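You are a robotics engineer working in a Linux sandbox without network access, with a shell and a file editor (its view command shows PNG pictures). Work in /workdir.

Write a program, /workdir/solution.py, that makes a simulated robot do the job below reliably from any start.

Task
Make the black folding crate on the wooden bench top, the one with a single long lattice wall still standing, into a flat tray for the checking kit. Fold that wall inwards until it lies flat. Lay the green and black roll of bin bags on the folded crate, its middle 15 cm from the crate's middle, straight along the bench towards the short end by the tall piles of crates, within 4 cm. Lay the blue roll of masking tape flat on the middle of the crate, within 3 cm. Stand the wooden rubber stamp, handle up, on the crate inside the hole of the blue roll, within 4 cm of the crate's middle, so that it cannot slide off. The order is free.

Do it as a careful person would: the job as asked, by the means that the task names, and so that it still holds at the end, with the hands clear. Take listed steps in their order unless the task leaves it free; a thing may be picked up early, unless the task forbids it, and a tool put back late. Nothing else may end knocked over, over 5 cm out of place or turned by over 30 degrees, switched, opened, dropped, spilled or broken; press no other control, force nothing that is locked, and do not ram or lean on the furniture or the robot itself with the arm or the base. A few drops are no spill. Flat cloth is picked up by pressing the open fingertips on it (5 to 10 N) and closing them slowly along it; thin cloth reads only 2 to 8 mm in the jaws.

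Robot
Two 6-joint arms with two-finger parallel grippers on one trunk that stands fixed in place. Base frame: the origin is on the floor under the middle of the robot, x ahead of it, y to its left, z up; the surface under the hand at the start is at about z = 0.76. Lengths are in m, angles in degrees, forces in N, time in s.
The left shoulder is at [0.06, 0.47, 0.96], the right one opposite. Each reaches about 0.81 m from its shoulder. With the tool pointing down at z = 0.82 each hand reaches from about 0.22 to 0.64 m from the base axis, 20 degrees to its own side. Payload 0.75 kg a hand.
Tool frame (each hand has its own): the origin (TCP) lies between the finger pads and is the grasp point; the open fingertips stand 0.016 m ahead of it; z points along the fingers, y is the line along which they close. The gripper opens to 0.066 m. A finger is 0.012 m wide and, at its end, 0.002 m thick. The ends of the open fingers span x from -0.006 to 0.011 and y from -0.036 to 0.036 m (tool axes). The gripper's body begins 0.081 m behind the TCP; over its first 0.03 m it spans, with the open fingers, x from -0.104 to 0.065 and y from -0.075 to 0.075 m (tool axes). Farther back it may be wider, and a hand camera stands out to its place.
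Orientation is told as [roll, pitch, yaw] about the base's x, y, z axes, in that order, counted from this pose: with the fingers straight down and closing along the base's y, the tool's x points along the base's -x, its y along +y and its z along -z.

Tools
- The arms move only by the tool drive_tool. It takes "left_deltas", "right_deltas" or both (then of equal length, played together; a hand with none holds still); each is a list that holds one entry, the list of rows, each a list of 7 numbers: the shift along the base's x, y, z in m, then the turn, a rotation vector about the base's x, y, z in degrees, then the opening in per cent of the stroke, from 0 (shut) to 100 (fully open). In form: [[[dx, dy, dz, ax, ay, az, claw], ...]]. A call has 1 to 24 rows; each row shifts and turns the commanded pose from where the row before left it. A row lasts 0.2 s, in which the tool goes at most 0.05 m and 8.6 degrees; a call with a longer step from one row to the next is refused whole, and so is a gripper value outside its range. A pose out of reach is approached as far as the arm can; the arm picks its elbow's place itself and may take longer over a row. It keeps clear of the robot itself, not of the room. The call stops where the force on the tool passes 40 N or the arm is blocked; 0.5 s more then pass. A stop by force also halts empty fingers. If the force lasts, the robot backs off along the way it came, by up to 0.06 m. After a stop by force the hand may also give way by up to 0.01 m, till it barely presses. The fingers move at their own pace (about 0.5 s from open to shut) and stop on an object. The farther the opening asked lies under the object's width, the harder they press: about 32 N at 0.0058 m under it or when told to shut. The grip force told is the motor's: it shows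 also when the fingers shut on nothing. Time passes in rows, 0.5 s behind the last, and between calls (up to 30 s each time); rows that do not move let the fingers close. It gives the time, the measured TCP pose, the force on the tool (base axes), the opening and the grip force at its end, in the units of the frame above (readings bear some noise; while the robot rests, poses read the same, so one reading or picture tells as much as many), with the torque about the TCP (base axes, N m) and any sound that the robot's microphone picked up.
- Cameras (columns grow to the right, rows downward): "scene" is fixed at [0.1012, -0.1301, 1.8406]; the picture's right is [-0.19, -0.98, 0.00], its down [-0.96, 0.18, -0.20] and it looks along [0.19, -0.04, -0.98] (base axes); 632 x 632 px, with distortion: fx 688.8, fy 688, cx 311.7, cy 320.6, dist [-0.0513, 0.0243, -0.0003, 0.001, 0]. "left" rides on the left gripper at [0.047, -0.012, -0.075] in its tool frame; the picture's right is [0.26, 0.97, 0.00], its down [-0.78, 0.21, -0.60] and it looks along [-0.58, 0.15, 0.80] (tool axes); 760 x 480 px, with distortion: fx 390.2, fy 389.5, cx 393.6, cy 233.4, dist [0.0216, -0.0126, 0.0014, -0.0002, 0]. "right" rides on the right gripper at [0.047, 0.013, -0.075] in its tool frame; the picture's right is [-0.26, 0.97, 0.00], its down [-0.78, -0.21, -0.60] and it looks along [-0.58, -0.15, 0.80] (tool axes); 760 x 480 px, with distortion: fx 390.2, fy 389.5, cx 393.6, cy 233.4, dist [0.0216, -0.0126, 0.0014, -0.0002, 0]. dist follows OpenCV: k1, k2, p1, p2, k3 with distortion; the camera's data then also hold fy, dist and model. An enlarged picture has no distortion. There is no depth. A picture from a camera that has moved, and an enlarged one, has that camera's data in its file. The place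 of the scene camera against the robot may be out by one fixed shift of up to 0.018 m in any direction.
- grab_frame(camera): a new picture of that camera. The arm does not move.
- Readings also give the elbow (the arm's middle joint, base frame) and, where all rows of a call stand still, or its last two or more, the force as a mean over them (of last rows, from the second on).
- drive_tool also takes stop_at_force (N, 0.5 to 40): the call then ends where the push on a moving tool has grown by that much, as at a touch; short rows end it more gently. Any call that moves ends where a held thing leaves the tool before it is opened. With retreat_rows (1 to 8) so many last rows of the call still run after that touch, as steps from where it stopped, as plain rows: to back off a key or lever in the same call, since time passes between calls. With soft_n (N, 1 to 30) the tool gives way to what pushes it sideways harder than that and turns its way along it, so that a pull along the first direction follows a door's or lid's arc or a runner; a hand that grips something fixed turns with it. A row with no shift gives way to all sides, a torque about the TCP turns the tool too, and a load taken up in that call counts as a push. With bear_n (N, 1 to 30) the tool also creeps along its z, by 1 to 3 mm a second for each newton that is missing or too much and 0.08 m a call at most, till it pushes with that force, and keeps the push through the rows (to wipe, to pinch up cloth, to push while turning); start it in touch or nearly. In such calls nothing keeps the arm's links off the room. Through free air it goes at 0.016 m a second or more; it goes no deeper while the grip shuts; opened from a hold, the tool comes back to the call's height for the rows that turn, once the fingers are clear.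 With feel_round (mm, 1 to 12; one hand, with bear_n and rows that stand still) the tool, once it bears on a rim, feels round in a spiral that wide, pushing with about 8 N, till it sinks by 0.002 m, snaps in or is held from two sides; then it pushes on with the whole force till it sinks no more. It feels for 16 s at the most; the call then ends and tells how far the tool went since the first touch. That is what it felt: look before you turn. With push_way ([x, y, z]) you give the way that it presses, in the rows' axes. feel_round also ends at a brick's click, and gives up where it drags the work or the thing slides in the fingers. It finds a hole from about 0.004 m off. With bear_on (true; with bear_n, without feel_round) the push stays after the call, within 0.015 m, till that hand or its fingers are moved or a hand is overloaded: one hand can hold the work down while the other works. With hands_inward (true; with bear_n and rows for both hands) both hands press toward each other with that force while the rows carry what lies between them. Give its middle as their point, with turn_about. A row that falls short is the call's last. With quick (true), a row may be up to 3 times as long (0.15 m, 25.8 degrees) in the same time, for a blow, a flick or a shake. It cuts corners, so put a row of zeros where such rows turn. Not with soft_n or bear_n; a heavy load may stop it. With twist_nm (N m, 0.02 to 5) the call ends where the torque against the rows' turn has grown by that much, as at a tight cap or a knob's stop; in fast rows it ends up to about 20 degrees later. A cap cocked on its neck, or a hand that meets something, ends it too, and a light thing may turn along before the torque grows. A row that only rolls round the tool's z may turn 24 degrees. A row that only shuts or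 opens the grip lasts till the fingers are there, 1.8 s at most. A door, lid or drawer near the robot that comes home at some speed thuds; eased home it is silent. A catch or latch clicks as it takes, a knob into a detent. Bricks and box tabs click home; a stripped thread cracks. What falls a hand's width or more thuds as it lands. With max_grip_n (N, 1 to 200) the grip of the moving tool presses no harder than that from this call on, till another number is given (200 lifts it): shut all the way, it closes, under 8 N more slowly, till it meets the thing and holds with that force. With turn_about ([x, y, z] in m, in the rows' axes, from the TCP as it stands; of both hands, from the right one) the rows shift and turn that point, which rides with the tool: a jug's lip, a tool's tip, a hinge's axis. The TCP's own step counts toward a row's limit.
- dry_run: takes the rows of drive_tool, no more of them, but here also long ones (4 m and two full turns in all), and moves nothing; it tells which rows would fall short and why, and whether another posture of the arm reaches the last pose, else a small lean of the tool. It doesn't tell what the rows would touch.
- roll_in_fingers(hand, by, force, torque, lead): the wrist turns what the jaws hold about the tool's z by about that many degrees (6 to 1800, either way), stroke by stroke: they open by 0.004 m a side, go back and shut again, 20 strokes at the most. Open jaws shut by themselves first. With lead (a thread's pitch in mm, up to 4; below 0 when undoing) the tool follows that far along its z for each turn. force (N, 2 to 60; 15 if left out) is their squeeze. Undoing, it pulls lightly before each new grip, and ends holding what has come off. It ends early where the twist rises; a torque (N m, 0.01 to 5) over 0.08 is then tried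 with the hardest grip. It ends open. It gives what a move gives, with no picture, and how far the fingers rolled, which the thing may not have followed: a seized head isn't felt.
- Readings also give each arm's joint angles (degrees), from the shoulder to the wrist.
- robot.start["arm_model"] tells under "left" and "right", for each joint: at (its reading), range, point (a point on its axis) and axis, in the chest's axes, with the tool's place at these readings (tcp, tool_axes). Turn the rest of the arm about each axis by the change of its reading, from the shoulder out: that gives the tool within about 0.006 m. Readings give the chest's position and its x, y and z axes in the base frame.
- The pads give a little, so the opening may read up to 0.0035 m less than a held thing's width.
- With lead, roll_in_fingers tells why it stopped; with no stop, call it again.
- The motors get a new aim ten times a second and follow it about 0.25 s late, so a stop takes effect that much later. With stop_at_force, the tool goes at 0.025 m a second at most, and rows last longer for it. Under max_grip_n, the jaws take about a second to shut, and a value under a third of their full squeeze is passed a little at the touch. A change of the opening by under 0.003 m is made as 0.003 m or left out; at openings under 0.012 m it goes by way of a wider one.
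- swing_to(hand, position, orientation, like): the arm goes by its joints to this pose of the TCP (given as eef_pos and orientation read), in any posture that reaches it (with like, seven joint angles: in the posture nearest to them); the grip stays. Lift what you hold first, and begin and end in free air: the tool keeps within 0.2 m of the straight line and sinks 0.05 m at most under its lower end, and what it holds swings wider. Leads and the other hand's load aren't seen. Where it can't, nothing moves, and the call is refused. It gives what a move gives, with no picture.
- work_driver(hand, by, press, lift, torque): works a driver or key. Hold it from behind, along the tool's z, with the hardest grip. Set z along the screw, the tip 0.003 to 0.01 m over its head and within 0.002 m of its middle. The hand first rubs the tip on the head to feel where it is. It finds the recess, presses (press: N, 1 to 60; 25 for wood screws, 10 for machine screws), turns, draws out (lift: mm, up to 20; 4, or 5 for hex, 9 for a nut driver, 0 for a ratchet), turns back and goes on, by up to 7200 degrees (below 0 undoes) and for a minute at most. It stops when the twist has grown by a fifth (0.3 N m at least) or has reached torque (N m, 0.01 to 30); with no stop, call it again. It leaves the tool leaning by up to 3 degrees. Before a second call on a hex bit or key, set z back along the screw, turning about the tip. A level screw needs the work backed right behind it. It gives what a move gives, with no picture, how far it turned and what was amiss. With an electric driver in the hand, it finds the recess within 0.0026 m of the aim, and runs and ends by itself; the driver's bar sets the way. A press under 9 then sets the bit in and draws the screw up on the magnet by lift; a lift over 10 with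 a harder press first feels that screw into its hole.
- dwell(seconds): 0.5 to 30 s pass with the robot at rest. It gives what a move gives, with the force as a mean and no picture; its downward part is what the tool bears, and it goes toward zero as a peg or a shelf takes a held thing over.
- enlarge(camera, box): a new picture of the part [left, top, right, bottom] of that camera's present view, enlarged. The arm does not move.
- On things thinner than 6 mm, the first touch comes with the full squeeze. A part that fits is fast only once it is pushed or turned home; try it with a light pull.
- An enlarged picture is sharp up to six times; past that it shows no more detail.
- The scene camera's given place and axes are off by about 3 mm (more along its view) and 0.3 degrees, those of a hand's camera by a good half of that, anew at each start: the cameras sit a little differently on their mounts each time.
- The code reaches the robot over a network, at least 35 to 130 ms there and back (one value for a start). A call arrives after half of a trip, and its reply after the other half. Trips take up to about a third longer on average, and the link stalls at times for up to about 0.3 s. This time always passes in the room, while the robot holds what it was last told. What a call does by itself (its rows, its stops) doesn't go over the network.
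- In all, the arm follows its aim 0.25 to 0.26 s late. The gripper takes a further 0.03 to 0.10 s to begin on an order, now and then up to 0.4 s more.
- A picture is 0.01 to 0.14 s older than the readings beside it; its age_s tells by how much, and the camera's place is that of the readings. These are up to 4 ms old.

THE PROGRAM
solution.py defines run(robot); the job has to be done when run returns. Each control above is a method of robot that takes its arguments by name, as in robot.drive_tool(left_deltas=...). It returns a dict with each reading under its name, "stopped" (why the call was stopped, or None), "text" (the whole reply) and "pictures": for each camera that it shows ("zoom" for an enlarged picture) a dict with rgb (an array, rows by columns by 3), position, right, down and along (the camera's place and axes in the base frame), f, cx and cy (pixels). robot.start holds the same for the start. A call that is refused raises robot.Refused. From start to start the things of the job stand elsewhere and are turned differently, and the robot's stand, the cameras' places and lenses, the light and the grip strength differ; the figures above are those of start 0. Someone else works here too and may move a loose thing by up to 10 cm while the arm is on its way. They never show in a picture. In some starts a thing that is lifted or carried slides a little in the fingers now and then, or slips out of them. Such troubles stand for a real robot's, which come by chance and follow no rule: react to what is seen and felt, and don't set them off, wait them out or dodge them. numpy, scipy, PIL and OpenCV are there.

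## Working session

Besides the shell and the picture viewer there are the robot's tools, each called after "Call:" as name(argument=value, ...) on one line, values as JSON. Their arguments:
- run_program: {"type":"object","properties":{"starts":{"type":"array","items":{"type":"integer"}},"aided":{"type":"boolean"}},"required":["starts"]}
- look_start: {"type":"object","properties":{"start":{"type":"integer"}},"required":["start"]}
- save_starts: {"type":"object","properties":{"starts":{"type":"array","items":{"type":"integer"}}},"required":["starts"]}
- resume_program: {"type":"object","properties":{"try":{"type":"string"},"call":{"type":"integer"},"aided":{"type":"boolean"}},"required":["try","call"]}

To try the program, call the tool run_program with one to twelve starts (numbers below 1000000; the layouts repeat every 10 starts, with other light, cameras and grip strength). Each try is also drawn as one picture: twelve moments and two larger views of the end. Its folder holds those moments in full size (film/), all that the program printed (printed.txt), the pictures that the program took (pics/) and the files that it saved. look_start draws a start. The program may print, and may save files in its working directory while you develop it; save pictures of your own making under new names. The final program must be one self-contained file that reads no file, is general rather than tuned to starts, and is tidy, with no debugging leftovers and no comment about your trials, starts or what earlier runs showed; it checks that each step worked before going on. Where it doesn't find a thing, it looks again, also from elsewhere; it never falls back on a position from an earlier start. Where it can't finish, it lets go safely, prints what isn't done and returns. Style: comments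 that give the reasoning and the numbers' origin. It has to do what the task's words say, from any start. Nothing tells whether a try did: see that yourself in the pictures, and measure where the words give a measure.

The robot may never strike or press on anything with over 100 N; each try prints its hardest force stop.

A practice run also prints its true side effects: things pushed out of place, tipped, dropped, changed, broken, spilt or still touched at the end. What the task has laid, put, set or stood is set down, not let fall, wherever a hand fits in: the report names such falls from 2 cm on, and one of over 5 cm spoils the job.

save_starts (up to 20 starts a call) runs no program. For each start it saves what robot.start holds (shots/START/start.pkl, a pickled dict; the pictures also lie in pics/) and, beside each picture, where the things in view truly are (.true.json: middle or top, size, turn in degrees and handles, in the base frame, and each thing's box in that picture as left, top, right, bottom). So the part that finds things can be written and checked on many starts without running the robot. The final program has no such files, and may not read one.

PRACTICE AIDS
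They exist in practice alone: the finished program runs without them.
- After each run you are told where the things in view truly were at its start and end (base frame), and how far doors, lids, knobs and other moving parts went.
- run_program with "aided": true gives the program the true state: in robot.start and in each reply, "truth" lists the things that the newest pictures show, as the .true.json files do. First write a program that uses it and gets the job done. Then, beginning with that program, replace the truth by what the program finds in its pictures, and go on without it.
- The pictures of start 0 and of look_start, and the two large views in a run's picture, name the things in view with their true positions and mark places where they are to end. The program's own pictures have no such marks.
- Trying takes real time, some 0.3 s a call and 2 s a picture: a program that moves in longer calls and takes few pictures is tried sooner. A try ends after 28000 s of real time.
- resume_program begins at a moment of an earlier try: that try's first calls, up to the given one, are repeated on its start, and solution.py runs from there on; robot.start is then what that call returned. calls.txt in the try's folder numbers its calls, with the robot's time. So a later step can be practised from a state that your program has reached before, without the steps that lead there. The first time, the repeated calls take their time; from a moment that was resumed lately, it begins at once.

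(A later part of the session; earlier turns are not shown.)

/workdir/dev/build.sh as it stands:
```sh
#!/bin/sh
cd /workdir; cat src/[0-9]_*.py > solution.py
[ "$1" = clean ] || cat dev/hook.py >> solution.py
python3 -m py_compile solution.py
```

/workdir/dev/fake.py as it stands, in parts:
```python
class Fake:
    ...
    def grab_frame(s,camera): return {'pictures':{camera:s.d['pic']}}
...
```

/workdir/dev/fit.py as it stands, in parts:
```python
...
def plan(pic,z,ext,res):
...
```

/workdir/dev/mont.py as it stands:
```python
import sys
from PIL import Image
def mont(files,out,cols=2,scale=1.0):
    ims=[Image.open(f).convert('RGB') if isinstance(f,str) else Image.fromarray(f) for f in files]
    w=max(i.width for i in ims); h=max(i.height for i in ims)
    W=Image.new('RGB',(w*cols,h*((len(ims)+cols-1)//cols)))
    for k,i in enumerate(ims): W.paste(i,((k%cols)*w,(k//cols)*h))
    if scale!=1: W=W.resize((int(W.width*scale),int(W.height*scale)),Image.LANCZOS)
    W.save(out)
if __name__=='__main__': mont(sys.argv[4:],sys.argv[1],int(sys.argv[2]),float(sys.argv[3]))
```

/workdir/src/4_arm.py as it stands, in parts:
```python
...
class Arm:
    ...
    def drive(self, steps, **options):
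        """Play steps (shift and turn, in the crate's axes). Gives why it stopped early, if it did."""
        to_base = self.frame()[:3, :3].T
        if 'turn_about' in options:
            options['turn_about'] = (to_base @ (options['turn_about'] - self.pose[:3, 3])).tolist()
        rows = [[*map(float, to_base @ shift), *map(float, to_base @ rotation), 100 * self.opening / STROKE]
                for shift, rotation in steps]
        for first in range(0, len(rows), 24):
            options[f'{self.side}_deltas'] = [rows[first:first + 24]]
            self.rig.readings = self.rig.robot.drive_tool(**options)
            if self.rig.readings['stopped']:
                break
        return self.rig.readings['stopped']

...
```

View /tmp/a.png

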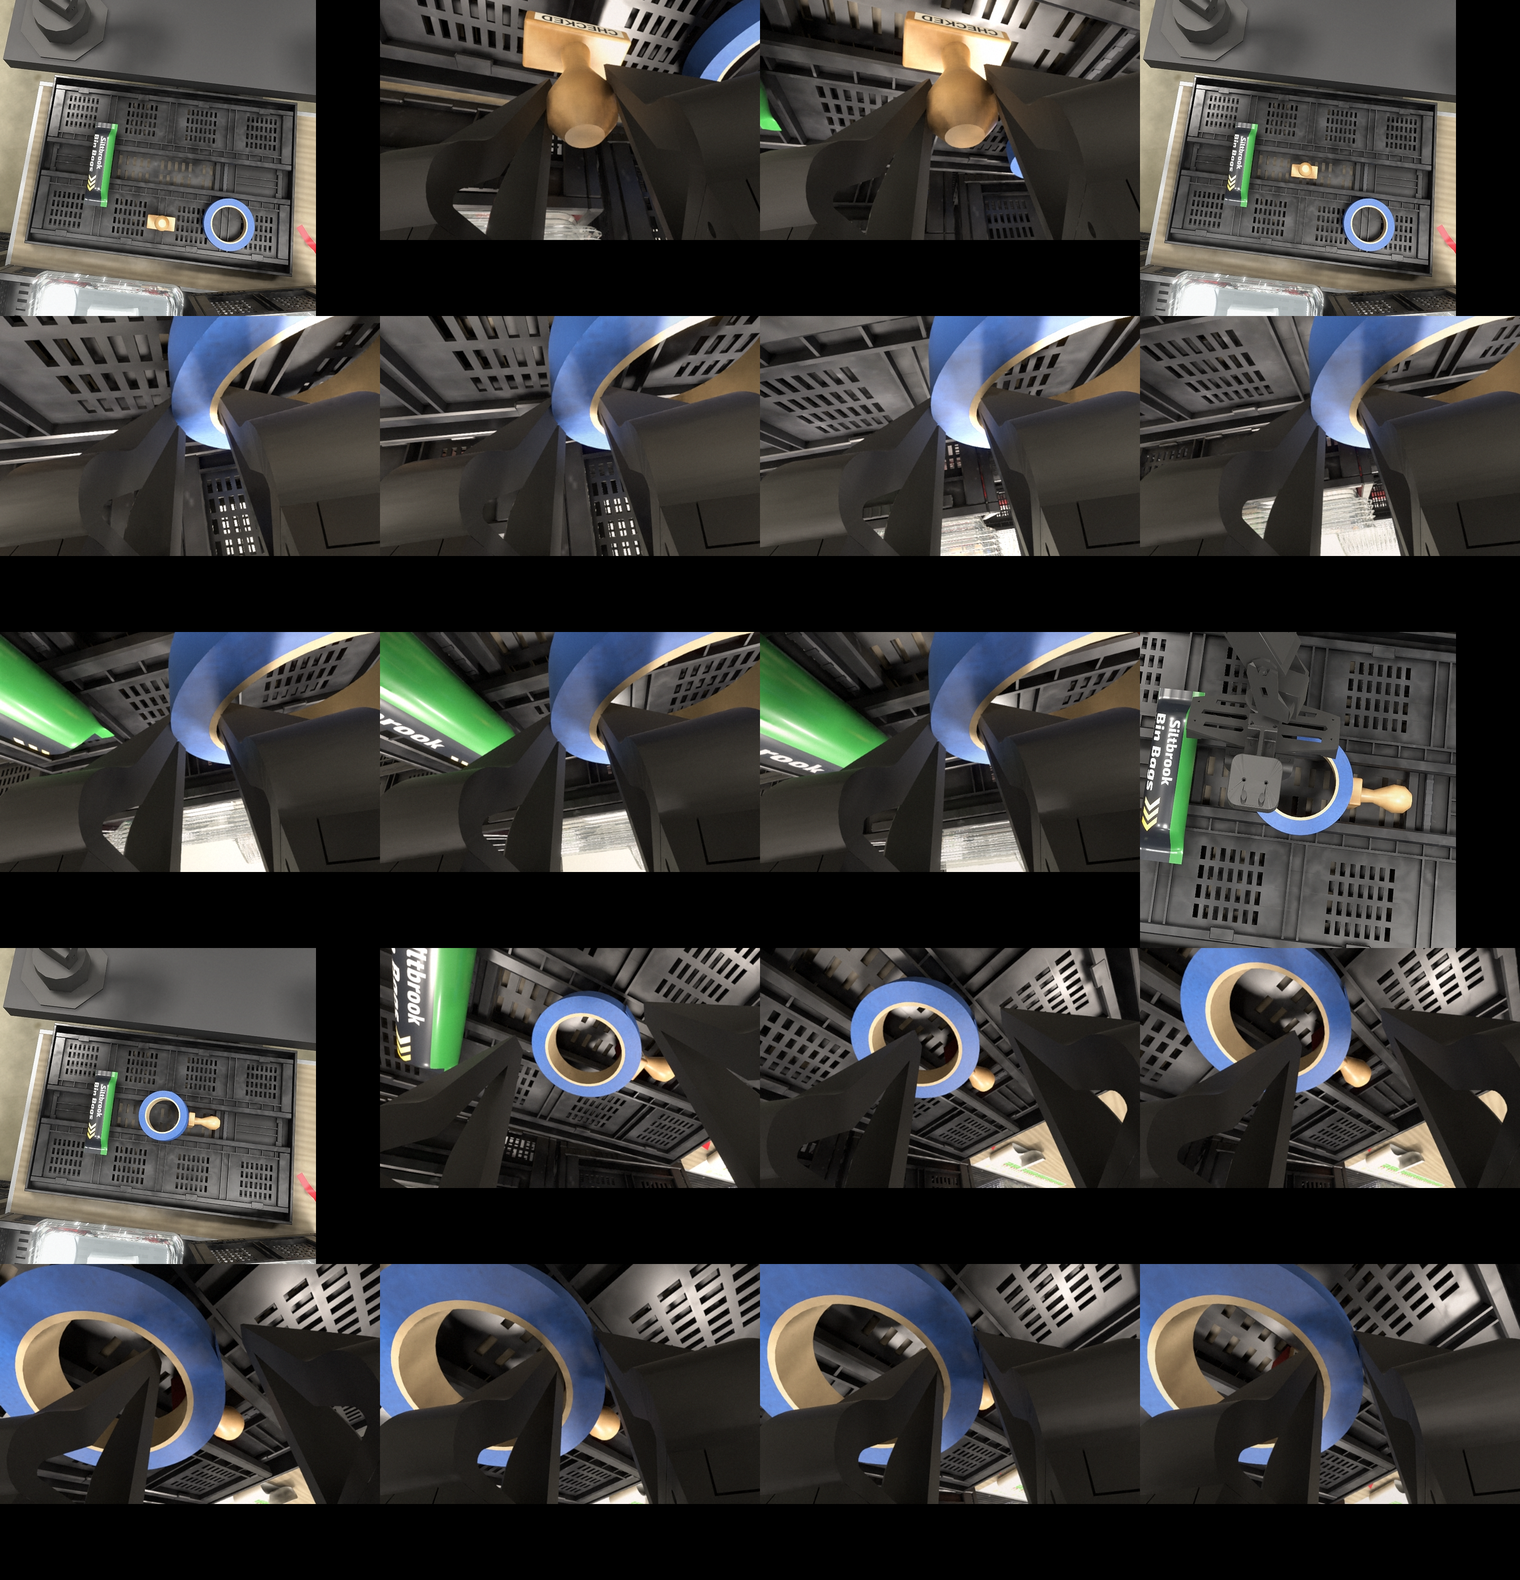

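```bash
cd /workdir/runs/021_start102/pics && python ../../../dev/mont.py /tmp/a.png 2 1 141_right.png 143_right.png 146_right.png ../film/05_194s.png; sed -n 105,135p ../calls.txt | tr '\n' ';' | sed 's/drive_tool/d/g'; for f in 141 143 146 150 154 160 166 169 171 174; do python -c "
import json,numpy as np; d=json.load(open('${f}_right.json')); print($f, np.round(d['position'],3), np.round(d['along'],2))"; done
```

```text
105 150.4 s grab_frame;106 152.7 s d;107 154.1 s d;108 155.2 s d;109 158.0 s d;110 161.7 s d;111 162.8 s d;112 162.9 s enlarge;113 173.0 s d;114 174.2 s d;115 175.1 s d;116 175.2 s grab_frame;117 176.6 s d;118 176.7 s grab_frame;119 179.4 s d;120 180.4 s d;121 180.5 s grab_frame;122 181.9 s d;123 182.9 s d;124 183.0 s grab_frame;125 184.4 s d;126 185.4 s d;127 186.2 s d;128 186.4 s grab_frame;129 188.9 s d;130 189.9 s d;131 190.7 s d;132 191.6 s d;133 192.4 s d;134 192.5 s grab_frame;135 193.9 s d;141 [ 0.369 -0.095  0.919] [ 0.91  0.12 -0.4 ]
143 [ 0.405 -0.081  0.916] [ 0.91  0.09 -0.39]
146 [ 0.431 -0.077  0.867] [ 0.91  0.09 -0.4 ]
150 [ 0.429 -0.075  0.867] [ 0.91  0.11 -0.4 ]
154 [ 0.43  -0.079  0.885] [ 0.91  0.09 -0.4 ]
160 [ 0.378 -0.142  0.892] [ 0.92 -0.   -0.39]
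166 [ 0.378 -0.142  0.929] [ 0.92 -0.01 -0.39]
169 [ 0.338 -0.196  0.932] [ 0.92 -0.1  -0.38]
171 [ 0.319 -0.217  0.923] [ 0.91 -0.12 -0.39]
174 [ 0.318 -0.217  0.906] [ 0.91 -0.13 -0.39]
```

View /tmp/a.png

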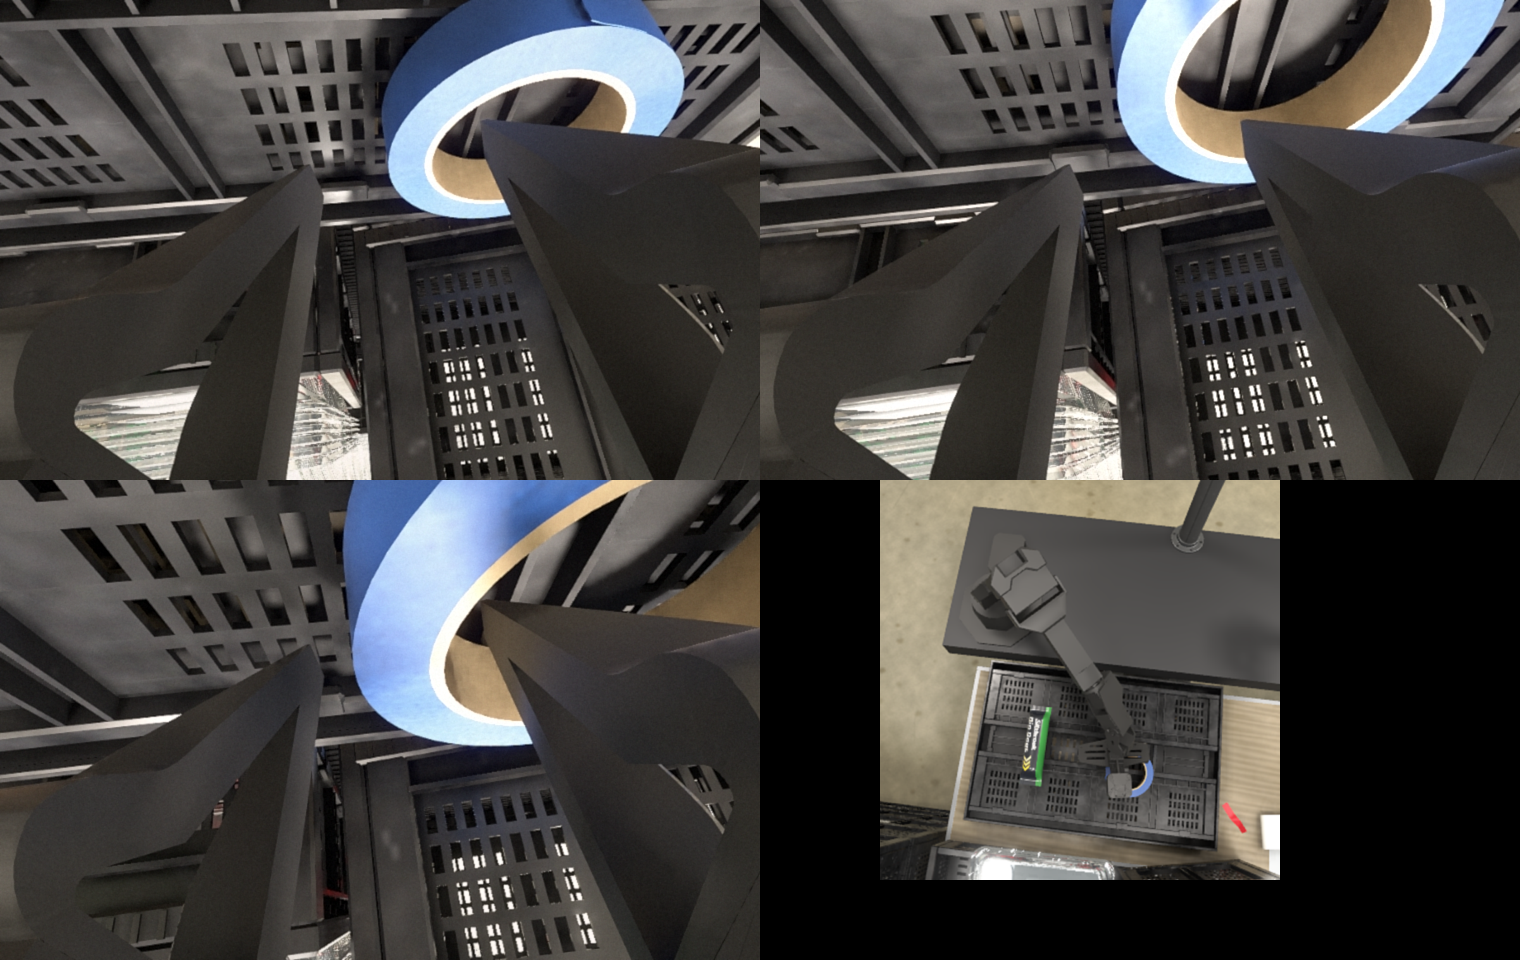

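```bash
cd /workdir && cat > solution.py <<'E'
def run(robot):
    r = robot.start
    print({k: r.get(k) for k in ('time_s','right_eef_pos','right_orientation','right_wrist_force','right_elbow','right_joint angles','stopped')})
    print(r['text'][-300:])
    for cam in ('scene', 'right', 'left'):
        t = robot.grab_frame(camera=cam).get('truth') or []
        print(cam, [(x['name'], x['centre'], x.get('tilt')) for x in t if 'stamp' in x['name']])
E
```

```text
(no output)
```

Call:
resume_program(try="021_start102", call=115, aided=true)

```text
start 102: the program ran to its end; ended at 176 s after 3 calls; force stops 0; side effects: stamp tipped; picture: runs/022_start102/film.png
truly, at the start (base frame, m): side flap middle [0.206, -0.18, 0.858], turned to 90.0 degrees (shut 0.0, open 90.0); roll of bin bags middle [0.511, -0.361, 0.829], turned 0.0 degrees; folding crate middle [0.391, -0.18, 0.782], turned -90.0 degrees; masking tape middle [0.496, -0.03, 0.814], turned -90.0 degrees; rubber stamp middle [0.511, -0.18, 0.841], turned -90.0 degrees; release bar middle [0.391, -0.038, 0.779], slid to -0.0 (shut 0.0, open 0.007); end flap middle [0.391, 0.023, 0.777], turned to -0.0 degrees (shut 0.0, open 90.0); release bar middle [0.392, -0.322, 0.779], slid to -0.0 (shut 0.0, open 0.007); end flap middle [0.392, -0.384, 0.777], turned to -0.0 degrees (shut 0.0, open 90.0); side flap middle [0.496, -0.18, 0.794], turned to -0.0 degrees (shut 0.0, open 90.0); red tape scrap middle [0.512, 0.172, 0.765], its own corners [[0.539, 0.2, 0.774], [0.476, 0.154, 0.76], [0.485, 0.141, 0.76], [0.546, 0.193, 0.761]], 97% lying open; clamshell lid middle [0.73, 0.06, 1.026], turned to 180.0 degrees (shut 0.0, open 180.0); clamshell lid middle [0.73, 0.06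, 1.031], turned to 180.0 degrees (shut 0.0, open 180.0); clamshell lid middle [0.73, 0.06, 1.02], turned to 180.0 degrees (shut 0.0, open 180.0); clamshell lid middle [0.73, 0.06, 1.037], turned to 180.0 degrees (shut 0.0, open 180.0); clamshell lid middle [0.73, 0.06, 1.043], turned to 180.0 degrees (shut 0.0, open 180.0)
truly, at the end (base frame, m): side flap middle [0.286, -0.179, 0.794], turned to -0.0 degrees (shut 0.0, open 90.0); roll of bin bags middle [0.397, -0.331, 0.829], turned 0.0 degrees; folding crate middle [0.391, -0.179, 0.782], turned -90.0 degrees; masking tape middle [0.496, -0.029, 0.814], turned -90.0 degrees; rubber stamp middle [0.392, -0.099, 0.797], turned 90.0 degrees; side flap middle [0.496, -0.179, 0.794], turned to -0.0 degrees (shut 0.0, open 90.0); end flap middle [0.391, 0.024, 0.777], turned to -0.0 degrees (shut 0.0, open 90.0); red tape scrap middle [0.512, 0.172, 0.765], its own corners [[0.539, 0.2, 0.774], [0.476, 0.154, 0.76], [0.485, 0.141, 0.76], [0.546, 0.193, 0.761]], 97% lying open; end flap middle [0.391, -0.383, 0.777], turned to -0.0 degrees (shut 0.0, open 90.0); vegetable label middle [0.718, -0.252, 0.891], turned 94.0 degrees; vegetable label middle [0.719, -0.25, 0.897], turned 100.0 degrees; vegetable label middle [0.726, -0.248, 0.886], turned 98.0 degrees; vegetable label middle [0.719, -0.258, 0.915], turned 93.0 degrees; vegetable label middle [0.722, -0.258, 0.903], turned 95.0 degrees; labelled clamshell lid middle [0.722, -0.27, 0.893], turned to 180.6 degrees (shut 0.0, open 180.0); labelled clamshell lid middle [0.722, -0.27, 0.899], turned to 180.6 degrees (shut 0.0, open 180.0)
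truly, parts that move: side flap turns from 0 (shut) to 90 (open) degrees: 90 at the start, 69.6 to 90 on the way, 69.7 at the end; release bar slides from 0 (shut) to 7 (open) mm: -0 at the start, -0 to -0 on the way, -0 at the end; end flap turns from 0 (shut) to 90 (open) degrees: -0 at the start, -0 to -0 on the way, -0 at the end; end flap turns from 0 (shut) to 90 (open) degrees: -0 at the start, -0 to -0 on the way, -0 at the end; side flap turns from 0 (shut) to 90 (open) degrees: -0 at the start, -0 to -0 on the way, -0 at the end; clamshell lid turns from 0 (shut) to 180 (open) degrees: 180 at the start, 180 to 180 on the way, 180 at the end; clamshell lid turns from 0 (shut) to 180 (open) degrees: 180 at the start, 180 to 180 on the way, 180 at the end; clamshell lid turns from 0 (shut) to 180 (open) degrees: 180 at the start, 180 to 180 on the way, 180 at the end
{'time_s': 175.1, 'right_eef_pos': [0.4486, -0.0833, 0.8779], 'right_orientation': [-5.3, -29.6, 21.8], 'right_wrist_force': [-7.9, -9.8, -0.9], 'right_elbow': [0.185, -0.3109, 1.189], 'right_joint angles': [51.7, 30.2, 0.0, 87.3, -28.7, 42.5, 49.2], 'stopped': None}
.0439
right_gripper_force: 0.1
right_joint angles: [51.7, 30.2, 0.0, 87.3, -28.7, 42.5, 49.2]
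right_elbow: [0.185, -0.3109, 1.189]
right joints allow a turn about the tool's z of: [120.0, -220.0]
chest position: [0.0001, 0.0002, 0.9602]
chest axes: [[1.0, 0.0, 0.0], [0.0, 1.0, 0.0], [0.0, 0.0, 1.0]]
scene [('rubber stamp', [0.392, -0.099, 0.797], 94)]
right [('rubber stamp', [0.392, -0.099, 0.797], 94)]
left [('rubber stamp', [0.392, -0.099, 0.797], 94)]
```

Call:
resume_program(try="021_start102", call=113, aided=true)

```text
start 102: the program ran to its end; ended at 173 s after 3 calls; force stops 0; side effects: stamp tipped; stamp is still touched; picture: runs/023_start102/film.png
truly, at the start (base frame, m): side flap middle [0.206, -0.18, 0.858], turned to 90.0 degrees (shut 0.0, open 90.0); roll of bin bags middle [0.511, -0.361, 0.829], turned 0.0 degrees; folding crate middle [0.391, -0.18, 0.782], turned -90.0 degrees; masking tape middle [0.496, -0.03, 0.814], turned -90.0 degrees; rubber stamp middle [0.511, -0.18, 0.841], turned -90.0 degrees; release bar middle [0.391, -0.038, 0.779], slid to -0.0 (shut 0.0, open 0.007); end flap middle [0.391, 0.023, 0.777], turned to -0.0 degrees (shut 0.0, open 90.0); release bar middle [0.392, -0.322, 0.779], slid to -0.0 (shut 0.0, open 0.007); end flap middle [0.392, -0.384, 0.777], turned to -0.0 degrees (shut 0.0, open 90.0); side flap middle [0.496, -0.18, 0.794], turned to -0.0 degrees (shut 0.0, open 90.0); red tape scrap middle [0.512, 0.172, 0.765], its own corners [[0.539, 0.2, 0.774], [0.476, 0.154, 0.76], [0.485, 0.141, 0.76], [0.546, 0.193, 0.761]], 97% lying open; clamshell lid middle [0.73, 0.06, 1.026], turned to 180.0 degrees (shut 0.0, open 180.0); clamshell lid middle [0.73, 0.06, 1.031], turned to 180.0 degrees (shut 0.0, open 180.0); clamshell lid middle [0.73, 0.06, 1.02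], turned to 180.0 degrees (shut 0.0, open 180.0); clamshell lid middle [0.73, 0.06, 1.037], turned to 180.0 degrees (shut 0.0, open 180.0); clamshell lid middle [0.73, 0.06, 1.043], turned to 180.0 degrees (shut 0.0, open 180.0)
truly, at the end (base frame, m): side flap middle [0.286, -0.179, 0.794], turned to -0.0 degrees (shut 0.0, open 90.0); roll of bin bags middle [0.397, -0.331, 0.829], turned 0.0 degrees; folding crate middle [0.391, -0.179, 0.782], turned -90.0 degrees; masking tape middle [0.496, -0.029, 0.814], turned -90.0 degrees; rubber stamp middle [0.393, -0.135, 0.813], turned -89.0 degrees; release bar middle [0.391, -0.037, 0.779], slid to -0.0 (shut 0.0, open 0.007); side flap middle [0.496, -0.179, 0.794], turned to -0.0 degrees (shut 0.0, open 90.0); end flap middle [0.391, 0.024, 0.777], turned to -0.0 degrees (shut 0.0, open 90.0); end flap middle [0.391, -0.383, 0.777], turned to -0.0 degrees (shut 0.0, open 90.0); red tape scrap middle [0.512, 0.172, 0.765], its own corners [[0.539, 0.2, 0.774], [0.476, 0.154, 0.76], [0.485, 0.141, 0.76], [0.546, 0.193, 0.761]], 97% lying open; marker pen middle [0.35, 0.5, 0.769], turned 0.0 degrees; vegetable label middle [0.718, -0.252, 0.891], turned 94.0 degrees; vegetable label middle [0.719, -0.25, 0.897], turned 100.0 degrees; vegetable label middle [0.719, -0.258, 0.915], turned 93.0 degrees; labelled clamshell lid middle [0.722, -0.27, 0.893], turned to 180.6 degrees (shut 0.0, open 180.0); labelled clamshell lid middle [0.722, -0.27, 0.899], turned to 180.6 degrees (shut 0.0, open 180.0)
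truly, parts that move: side flap turns from 0 (shut) to 90 (open) degrees: 90 at the start, 69.6 to 90 on the way, 69.7 at the end; release bar slides from 0 (shut) to 7 (open) mm: -0 at the start, -0 to -0 on the way, -0 at the end; end flap turns from 0 (shut) to 90 (open) degrees: -0 at the start, -0 to -0 on the way, -0 at the end; end flap turns from 0 (shut) to 90 (open) degrees: -0 at the start, -0 to -0 on the way, -0 at the end; side flap turns from 0 (shut) to 90 (open) degrees: -0 at the start, -0 to -0 on the way, -0 at the end; clamshell lid turns from 0 (shut) to 180 (open) degrees: 180 at the start, 180 to 180 on the way, 180 at the end; clamshell lid turns from 0 (shut) to 180 (open) degrees: 180 at the start, 180 to 180 on the way, 180 at the end; clamshell lid turns from 0 (shut) to 180 (open) degrees: 180 at the start, 180 to 180 on the way, 180 at the end
{'time_s': 173.0, 'right_eef_pos': [0.4113, -0.1123, 0.8287], 'right_orientation': [-4.4, -23.9, 18.1], 'right_wrist_force': [-9.4, -12.2, 3.8], 'right_elbow': [0.183, -0.3119, 1.191], 'right_joint angles': [52.2, 29.6, 0.0, 97.3, -27.6, 38.7, 54.5], 'stopped': None}
.0439
right_gripper_force: 0.1
right_joint angles: [52.2, 29.6, 0.0, 97.3, -27.6, 38.7, 54.5]
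right_elbow: [0.183, -0.3119, 1.191]
right joints allow a turn about the tool's z of: [120.0, -230.0]
chest position: [0.0001, 0.0002, 0.9602]
chest axes: [[1.0, 0.0, 0.0], [0.0, 1.0, 0.0], [0.0, 0.0, 1.0]]
scene [('rubber stamp', [0.393, -0.135, 0.813], 60)]
right [('rubber stamp', [0.393, -0.135, 0.813], 61)]
left [('rubber stamp', [0.393, -0.135, 0.813], 61)]
```

```bash
cd /workdir
sh dev/build.sh && ls runs | tail -5
```

```text
021_start107
021_start108
021_start109
022_start102
023_start102
```

Call:
run_program(starts=[102], aided=true)

```text
start 102: the program ran to its end; ended at 248 s after 167 calls; force stops 0; side effects: none; picture: runs/024_start102/film.png
truly, at the start (base frame, m): side flap middle [0.206, -0.18, 0.858], turned to 90.0 degrees (shut 0.0, open 90.0); roll of bin bags middle [0.511, -0.361, 0.829], turned 0.0 degrees; folding crate middle [0.391, -0.18, 0.782], turned -90.0 degrees; masking tape middle [0.496, -0.03, 0.814], turned -90.0 degrees; rubber stamp middle [0.511, -0.18, 0.841], turned -90.0 degrees; release bar middle [0.391, -0.038, 0.779], slid to -0.0 (shut 0.0, open 0.007); end flap middle [0.391, 0.023, 0.777], turned to -0.0 degrees (shut 0.0, open 90.0); release bar middle [0.392, -0.322, 0.779], slid to -0.0 (shut 0.0, open 0.007); end flap middle [0.392, -0.384, 0.777], turned to -0.0 degrees (shut 0.0, open 90.0); side flap middle [0.496, -0.18, 0.794], turned to -0.0 degrees (shut 0.0, open 90.0); red tape scrap middle [0.512, 0.172, 0.765], its own corners [[0.539, 0.2, 0.774], [0.476, 0.154, 0.76], [0.485, 0.141, 0.76], [0.546, 0.193, 0.761]], 97% lying open; clamshell lid middle [0.73, 0.06, 1.026], turned to 180.0 degrees (shut 0.0, open 180.0); clamshell lid middle [0.73, 0.06, 1.031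], turned to 180.0 degrees (shut 0.0, open 180.0); clamshell lid middle [0.73, 0.06, 1.02], turned to 180.0 degrees (shut 0.0, open 180.0); clamshell lid middle [0.73, 0.06, 1.037], turned to 180.0 degrees (shut 0.0, open 180.0); clamshell lid middle [0.73, 0.06, 1.043], turned to 180.0 degrees (shut 0.0, open 180.0)
truly, at the end (base frame, m): side flap middle [0.288, -0.176, 0.794], turned to -0.0 degrees (shut 0.0, open 90.0); roll of bin bags middle [0.398, -0.327, 0.829], turned 0.0 degrees; folding crate middle [0.393, -0.176, 0.782], turned -90.0 degrees; masking tape middle [0.389, -0.184, 0.814], turned -105.0 degrees; rubber stamp middle [0.392, -0.179, 0.807], turned -89.0 degrees; end flap middle [0.393, -0.379, 0.777], turned to -0.0 degrees (shut 0.0, open 90.0)
truly, parts that move: side flap turns from 0 (shut) to 90 (open) degrees: 90 at the start, 89.9 to 90 on the way, 89.9 at the end; release bar slides from 0 (shut) to 7 (open) mm: -0 at the start, -0 to -0 on the way, -0 at the end; end flap turns from 0 (shut) to 90 (open) degrees: -0 at the start, -0 to -0 on the way, -0 at the end; end flap turns from 0 (shut) to 90 (open) degrees: -0 at the start, -0 to -0 on the way, -0 at the end; side flap turns from 0 (shut) to 90 (open) degrees: -0 at the start, -0 to -0 on the way, -0 at the end; clamshell lid turns from 0 (shut) to 180 (open) degrees: 180 at the start, 180 to 180 on the way, 180 at the end; clamshell lid turns from 0 (shut) to 180 (open) degrees: 180 at the start, 180 to 180 on the way, 180 at the end; clamshell lid turns from 0 (shut) to 180 (open) degrees: 180 at the start, 180 to 180 on the way, 180 at the end
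The wall lies flat and the kit is in place.
```

```bash
cd /workdir && grep -E "plan|slots|survey" runs/024_start102/log.txt | cut -c1-260; awk '{n=substr($3,2)+0; if (n>=8 || p) print; p=(n>=8)}' runs/024_start102/moves.txt | cut -c1-150 | head -70
```

```text
#5 t=8 survey cpu 3 crate (391 -171 766|0 -0 -0) wall_up True moved [0. 0. 0.] 90.0
  #8 slots (-6 12 241|2 3 -43) [34] [0.7] [-0.6 -0.2 -0.5  4.1 -0.5  1.7] [-1.5  5.5  0.5]
  #11 slots (-2 -1 290|0 -15 1) [34, 55] [0.7 0.7] [-1.5 -0.3 -0.6  4.1 -0.5  0.5] [-7.2  8.2 -1.3]
  #14 slots (3 -155 240|1 1 60) [34, 55, 72] [0.8 0.8 0.6] [-1.5  0.4 -1.   4.7 -0.3  0.6] [-4.3  5.4  3.5]
  #17 slots (51 -202 241|0 -0 80) [34, 55, 72, 64] [0.8 0.8 0.6 0.8] [-1.5  0.2 -0.7  4.8 -0.4  0.5] [-3.3  5.4  4.2]
#20 t=32 survey cpu 3 crate (391 -171 766|-0 0 -0) wall_up True moved [0. 0. 0.] 90.0
#48 t=87 survey cpu 3 crate (393 -167 766|-0 0 -0) wall_up False moved [2. 4. 0.] -0.0
  plan cpu 0.4 roll of bin bags ('right', 'take', '(119 -181 68|-0 -10 -0)', 'd 0.440', 'goal', '(0 -150 68|0 0 0)', 'put', '(0 -150 68|0 -10 0)', 'open 66 66', ['(119 -181 85|0 0 -0)', '(0 -150 85|0 0 0)'])
#75 t=122 survey cpu 3 crate (393 -167 766|-0 0 -0) wall_up False moved [2. 4. 0.] -0.0
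  plan cpu 0.3 rubber stamp ('right', 'take', '(120 -0 100|3 -12 30)', 'd 0.511', 'goal', '(0 0 47|0 0 0)', 'put', '(0 0 66|3 -12 30)', 'open 58 52', ['(120 -0 99|0 0 0)', '(0 0 99|0 0 0)', '(0 0 87|0 0 0)'])
#111 t=167 survey cpu 3 crate (393 -167 766|-0 0 -0) wall_up False moved [2. 4. 0.] -0.0
  plan cpu 5.0 masking tape ('right', 'take', '(119 105 64|5 -28 18)', 'd 0.524', 'goal', '(-2 -3 55|0 0 -15)', 'put', '(-2 -50 64|0 -28 0)', 'open 44 28', ['(104 150 75|-0 -0 4)', '(55 78 75|-0 -0 -5)', '(55 78 115|-0 -0 -5)', '(-2 -3 115|0 0 -15)', '(-2 -3 9
  #164 slots (-54 -47 165|0 -0 40) [34, 55, 72, 64, 49] [0.9 0.9 0.6 0.8 0.7] [-1.4 -0.1 -0.2  4.8 -0.8  0.5] [-2.2  4.7  4.6]
#164 t=238 survey cpu 8 crate (393 -167 766|-0 0 -0) wall_up False moved [2. 4. 0.] -0.0
#1 r n9  [ -47.4 -250.1   13.2] [ 257.  -569.7 1081.6] F[-8.5, 5.2, -9.7] w0.066
#2 l n20  [-29.8 580.4  54.9] [ 258.   566.3 1089.3] F[-7.1, -3.6, -9.5] w0.066
#3 l n1  [ 2.1  3.9 -9.1] [ 261.3  572.9 1084.8] F[0.0, 1.7, 6.7] w0.066
#7 r n15  [134.  400.5 -77.3] [ 390.2 -173.7 1002.4] F[-14.1, -12.9, -6.3] w0.066
#9 r n7  [ 4.8 -8.6 49.4] [ 399.8 -175.8 1039.1] F[12.5, 13.7, 5.1] w0.066
#12 r n9  [   8.4 -152.3  -39.8] [ 405.9 -333.8 1025.2] F[12.3, 5.9, 3.4] w0.066
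#13 r n1  [ -9.6  -3.2 -23.1] [ 395.4 -340.1  999.5] F[14.1, 5.2, 4.4] w0.066
#18 r n11  [-175.5 -193.1   92.9] [ 271.9 -581.6 1092.2] F[11.5, -4.8, 6.9] w0.066
#19 r n1  [-20.3   2.5 -13.5] [ 251.2 -579.  1080. ] F[10.1, -6.3, 6.7] w0.066
#21 r n13  [ -62.3  305.6 -126.8] [ 185.3 -279.4  957.1] F[-6.5, -9.9, -3.8] w0.066
#22 r n2  [30.2 15.9 14.2] [ 212.2 -261.   969.2] F[-6.5, -9.8, -3.7] w0.066
#30 r n18 {'bear_n': 15} [0. 0. 0.] [ 251.7 -266.   887.5] F[-10.5, -20.6, 21.3] w0.0168
#31 r n2  [2.1 0.6 8.7] [ 252.2 -265.9  887.2] F[-8.6, -14.7, 3.0] w0.0166
#32 r n9  [0. 0. 0.] [ 284.2 -264.3  868.4] F[-15.2, -13.2, 4.3] w0.0166
#33 r n2  [-5.  -0.2  3.7] [ 283.6 -259.9  867.8] F[7.0, 2.1, -1.9] w0.0286
#42 r n24  [16.6  2.3 -0.1] [ 338.1 -263.8  808.7] F[-16.1, -7.9, 1.8] w0.066
#43 r n21  [14.5  2.  -0.1] [ 354.5 -261.7  808.8] F[-16.7, -8.2, 3.4] w0.066
#44 r n12  [ -2.5   8.1 139.6] [ 352.7 -256.4  933.3] F[-2.3, -1.8, -8.3] w0.066
#45 r n14  [ -78.9 -317.1  163.3] [ 276.9 -566.  1105.3] F[1.3, 1.1, -8.3] w0.066
#46 r n2  [-24.8 -14.6 -25.4] [ 255.8 -582.4 1084.6] F[10.6, -3.4, 9.0] w0.066
#49 r n12  [ 195.7  211.8 -207.7] [ 437.8 -370.8  870.1] F[-13.9, -4.0, 1.8] w0.066
#50 r n2  [28.3 17.9 25.8] [ 469.6 -354.5  892.6] F[-13.7, -5.8, -1.5] w0.066
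#54 r n9  [ 11.2  -8.1 -51.1] [ 513.7 -356.1  833.1] F[3.8, 1.9, 5.7] w0.066
#55 r n2  [-4.5  1.8 -5. ] [ 510.  -355.2  828.5] F[1.3, 0.5, 4.5] w0.066
#72 r n11  [ -1.7   7.5 123.5] [ 392.8 -320.6  934.4] F[-0.1, -0.9, -9.5] w0.066
#73 r n11  [-119.8 -252.4  161.4] [ 276.3 -568.9 1106.3] F[-5.3, 3.5, -10.2] w0.066
#74 r n2  [-25.  -11.3 -27.5] [ 253.5 -581.  1082.4] F[11.4, -3.8, 7.9] w0.066
#76 r n16  [ 195.7  371.7 -191.8] [ 440.9 -215.7  891.1] F[-13.0, -9.3, -0.3] w0.0581
#77 r n2  [30.8 20.3 35. ] [ 472.7 -193.7  921.9] F[-15.9, -11.0, -1.8] w0.0581
#81 r n9  [ 12.6  -0.5 -47.4] [ 516.4 -179.   861.9] F[-14.3, -9.0, 2.9] w0.0581
#82 r n2  [-3.   4.9 -2.5] [ 517.4 -173.9  861.7] F[6.1, 3.4, 5.7] w0.0581
#107 r n11  [ -4.6   7.5 128.7] [ 387.9 -170.2  930.4] F[-1.1, -2.5, -9.3] w0.0521
#108 r n15  [-109.9 -401.4  170.8] [ 276.4 -565.5 1119.7] F[-9.3, 3.8, -11.7] w0.066
#109 r n2  [-25.6 -15.7 -40.9] [ 252.  -583.4 1084.9] F[2.9, 0.4, 7.9] w0.066
#112 r n19  [ 172.7  475.3 -242.5] [ 423.  -109.8  823.8] F[-9.3, -12.7, 4.1] w0.0439
#113 r n3  [25.9 28.7 54.4] [448.1 -79.7 864. ] F[-5.4, -8.4, -4.6] w0.0439
#120 r n9  [ 23.7   6.6 -44.7] [513.  -69.  827.2] F[-15.1, -15.2, 4.1] w0.0439
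#121 r n1  [-1.1  4.4 -0.8] [513.6 -66.4 826.2] F[-14.3, -15.9, 3.8] w0.0439
#131 r n8  [-52.1 -78.4   1.1] [ 465.2 -138.2  859.4] F[13.4, 15.7, -5.5] w0.0154
#132 r n2  [ -6.8  -0.8 -13.4] [ 460.6 -140.3  854.7] F[9.6, 10.1, -2.6] w0.0154
#158 r n11  [ -4.5   6.9 128.9] [ 389.  -216.6  934.4] F[-0.8, -2.2, -9.6] w0.0283
#159 r n14  [-110.9 -352.2  166.2] [ 280.1 -563.4 1115.1] F[-8.1, 4.2, -11.0] w0.066
#160 r n2  [-29.1 -17.5 -36.2] [ 253.9 -581.1 1084.4] F[7.0, -1.4, 7.2] w0.066
#162 r n14  [  65.7  342.2 -182.2] [ 316.  -247.6  900.5] F[-9.0, -9.4, -0.2] w0.066
#163 r n2  [27.2 21.3 28.6] [ 342.4 -224.8  925.5] F[-11.0, -10.3, -2.5] w0.066
#165 r n14  [ -63.4 -345.4  175.3] [ 281.5 -563.6 1097.4] F[-7.8, 3.2, -10.6] w0.066
#166 r n2  [-28.7 -17.1 -16.1] [ 257.8 -582.9 1083.6] F[10.5, -3.1, 5.8] w0.066
```

```bash
cd /workdir
cat dev/ed.py; cat dev/t8.py; cat dev/fake.py; python - <<'E'
import pickle,glob
s=pickle.load(open('shots/2/start.pkl','rb')); m=s['arm_model']['right']
for k,v in m.items(): print(k,v)
E
```

```text
def edit(p,*pairs):
    s=open(p).read()
    for old,new in pairs:
        assert s.count(old)==1,(s.count(old),old); s=s.replace(old,new)
    open(p,'w').write(s)
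exec(open('dev/data.py').read()); exec(open('dev/fake.py').read())
from multiprocessing import Pool
def mm(T): return '(%s|%s)'%(' '.join('%.0f'%v for v in T[:3,3]*1000),' '.join('%.0f'%v for v in Rotation.from_matrix(T[:3,:3]).as_rotvec(degrees=True)))
CS=[(.432,-.145),(.424,-.164),(.393,-.181),(.44,-.152),(.44,-.139),(.385,-.1),(.397,-.167),(.426,-.127),(.429,-.148),(.439,-.153)]
ST=pickle.load(open('shots/4/start.pkl','rb'))
def case(a):
    kind,seed=a; rng=np.random.default_rng(seed); u=rng.uniform
    j=Job(Fake(ST)); j.rig.crate=pose((*CS[seed%10],0.76)); j.space.wall_up=False; j.arms[0].sightings=[1]
    B,S,T=j.space.things; I=np.eye(3)
    for th,xy in ((B,(0.12,-0.181)),(S,(0.12,0)),(T,(0.105,0.15))): th.pose=th.resting_at(*xy,I)
    def done(*ths):
        for th in ths: th.pose=j.goals(th)[0][0]
    while 1:
        if kind=='moved':
            k=rng.integers(3); th=j.space.things[k]; done(*j.space.things[:k]); a_=u(0,6.28); r=u(.04,.1)
            x,y=np.array([(0.12,-0.181),(0.12,0),(0.105,0.15)][k])+r*np.array([np.cos(a_),np.sin(a_)]); p=th.resting_at(x,y,turn(u(-30,30)*Z))
            if apply(p,th.points)[:,0].max()>0.22 or abs(y)>0.27:
                for t,xy in ((B,(0.12,-0.181)),(S,(0.12,0))): t.pose=t.resting_at(*xy,I)
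                continue
        elif kind=='lying':
            th=S; done(B); p=S.resting_at(rng.choice([1,1,-1])*u(.07,.15),u(-.06,.06),turn(u(0,360)*Z)@turn(89*Y))
        elif kind=='gaplying':
            th=S; done(B); p=S.resting_at(u(-.003,.003),u(-.04,.04),turn((rng.choice([90,-90])+u(-8,8))*Z)@turn(89*Y))
        elif kind=='gaplean':
            th=S; done(B); sg=rng.choice([1,-1]); an=u(25,66); R=turn(u(-10,10)*Z)@turn(sg*an*Y)
            for x in np.arange(0.04,-0.02,-0.001):
                p=S.resting_at(sg*x,0,R); p[1,3]=u(-.02,.02)
                if apply(p,S.points)[:,2].min()<0.009: break
        elif kind=='tapetilt':
            th=T; done(B,S); sg=rng.choice([1,-1]); p=pose((sg*0.023,u(.068,.1)*rng.choice([1,1,-1]),0.052),turn(-sg*22*Y))
        elif kind=='tapeover':
            th=T; done(B); sg=rng.choice([1,-1]); S.pose=pose((sg*0.008,0,0.036),turn(sg*55*Y)); S.pose=S.resting_at(sg*0.005,0,turn(sg*55*Y)); p=T.resting_at(0,0,turn(-sg*19*Y)); p[2,3]=0.072
        elif kind=='wedged':
            th=T; done(B,S); sg=rng.choice([1,-1]); S.pose=S.resting_at(sg*u(-.001,.002),u(-.004,.004),I); p=pose((sg*0.0225,S.pose[1,3]+u(-.01,.01),0.0515),turn(-sg*u(15,21)*Y))
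        elif kind=='offring':
            th=T; done(B,S); a_=u(0,6.28); p=T.resting_at(.021*np.cos(a_),.021*np.sin(a_),I)
        elif kind=='rolled':
            th=B; p=B.resting_at(u(0,.1),u(-.18,-.13),turn(u(-20,20)*Z)@turn(rng.choice([52,-52])*X))
        elif kind=='bagsgap':
            th=B; p=B.resting_at(0,u(-.18,-.1),turn(u(85,95)*Z))
        if kind in('tapeover','wedged','offring') or j.space.gaps(apply(p,th.points[::5]),th)[1].min()>0.003: break
    th.pose=p; out=[kind,str(seed),th.name[-5:],mm(p)]; t0=time.time(); n=0
    while j.undone() and n<8:
        try: p=j.next_plan()
        except Trouble: out.append('FAIL'); break
        p.thing.pose=p.goal; n+=1; p.arm.sightings=[1]; out.append(p.thing.name[-5:]+':'+p.arm.side[0]+mm(p.goal))
    return not j.undone(),n,time.time()-t0,' '.join(out)
if __name__=='__main__':
    n=int(sys.argv[1])
    for kind in sys.argv[2:]:
        with Pool(2) as P: R=P.map(case,[(kind,s) for s in range(n)])
        print(kind,'solved',sum(r[0] for r in R),'/',n,'moves',[r[1] for r in R],'max cpu %.0f'%max(r[2] for r in R),flush=True)
        for r in [r for r in R if not r[0]][:4]: print('   ',r[3][:250])
class Fake:
    def __init__(s,start): s.start=start
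    def grab_frame(s,camera): return {'pictures':{camera:s.d['pic']}}
def setup(s):
    st=pickle.load(open(f'shots/{s}/start.pkl','rb')); f=Fake(st); rig=Rig(f); arm=Arm(rig,'right')
    def at(n,run=f'006_start{s}'):
        f.d=L(f'{run}/{n}'); rig.readings=f.d['st']; return f.d
    return rig,arm,at
at [11.04, -9.14, 0.0, 88.11, -0.12, 101.57, 10.87]
range [[-175.0, 175.0], [-104.0, 70.0], [0.0, 0.0], [2.0, 178.0], [-175.0, 175.0], [-105.0, 126.0], [-175.0, 175.0]]
point [[0.06, -0.47, -0.048], [0.06, -0.47, 0.0], [0.06, -0.47, 0.0], [0.0709, -0.4679, 0.3056], [0.2636, -0.4303, 0.3439], [0.36, -0.4115, 0.363], [0.359, -0.4119, 0.2583]]
axis [[0.0, 0.0, 1.0], [-0.1914, 0.9815, 0.0], [0.0, 0.0, 0.0], [-0.1914, 0.9815, 0.0], [0.9634, 0.1879, 0.1913], [-0.191, 0.9816, -0.0021], [-0.0089, -0.0039, -1.0]]
slides [False, False, False, False, False, False, False]
tcp [0.3583, -0.4123, 0.1633]
tool_axes [[-1.0, -0.0016, 0.0081], [-0.0016, 1.0, -0.0038], [-0.0081, -0.0039, -1.0]]
```

```bash
cd /workdir/runs/021_start102/pics && python ../../../dev/mont.py /tmp/a.png 4 0.5 239_zoom.png 243_right.png 280_zoom.png 284_right.png 288_right.png 294_zoom.png 325_left.png 328_left.png 330_left.png 332_left.png 349_zoom.png 352_right.png; sed -n 255,300p ../calls.txt | tr '\n' ';' | sed 's/drive_tool/d/g'
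```

```text
255 382.9 s d;256 383.0 s enlarge;257 391.0 s d;258 392.0 s d;259 392.1 s grab_frame;260 400.3 s grab_frame;261 405.0 s d;262 405.1 s grab_frame;263 407.4 s d;264 408.3 s d;265 408.4 s grab_frame;266 411.2 s d;267 412.0 s d;268 412.1 s grab_frame;269 415.2 s d;270 415.3 s grab_frame;271 420.3 s d;272 421.3 s d;273 422.1 s d;274 426.6 s d;275 427.4 s d;276 427.5 s enlarge;277 436.0 s d;278 437.0 s d;279 437.1 s grab_frame;280 452.1 s d;281 452.9 s d;282 453.8 s d;283 454.6 s d;284 454.7 s grab_frame;285 456.0 s d;286 456.8 s d;287 456.9 s grab_frame;288 459.7 s d;289 459.8 s grab_frame;290 461.5 s d;291 461.6 s grab_frame;292 463.6 s d;293 464.4 s d;294 465.2 s d;295 466.0 s d;296 466.9 s d;297 467.7 s d;298 470.1 s d;299 471.1 s d;300 472.6 s d;
```

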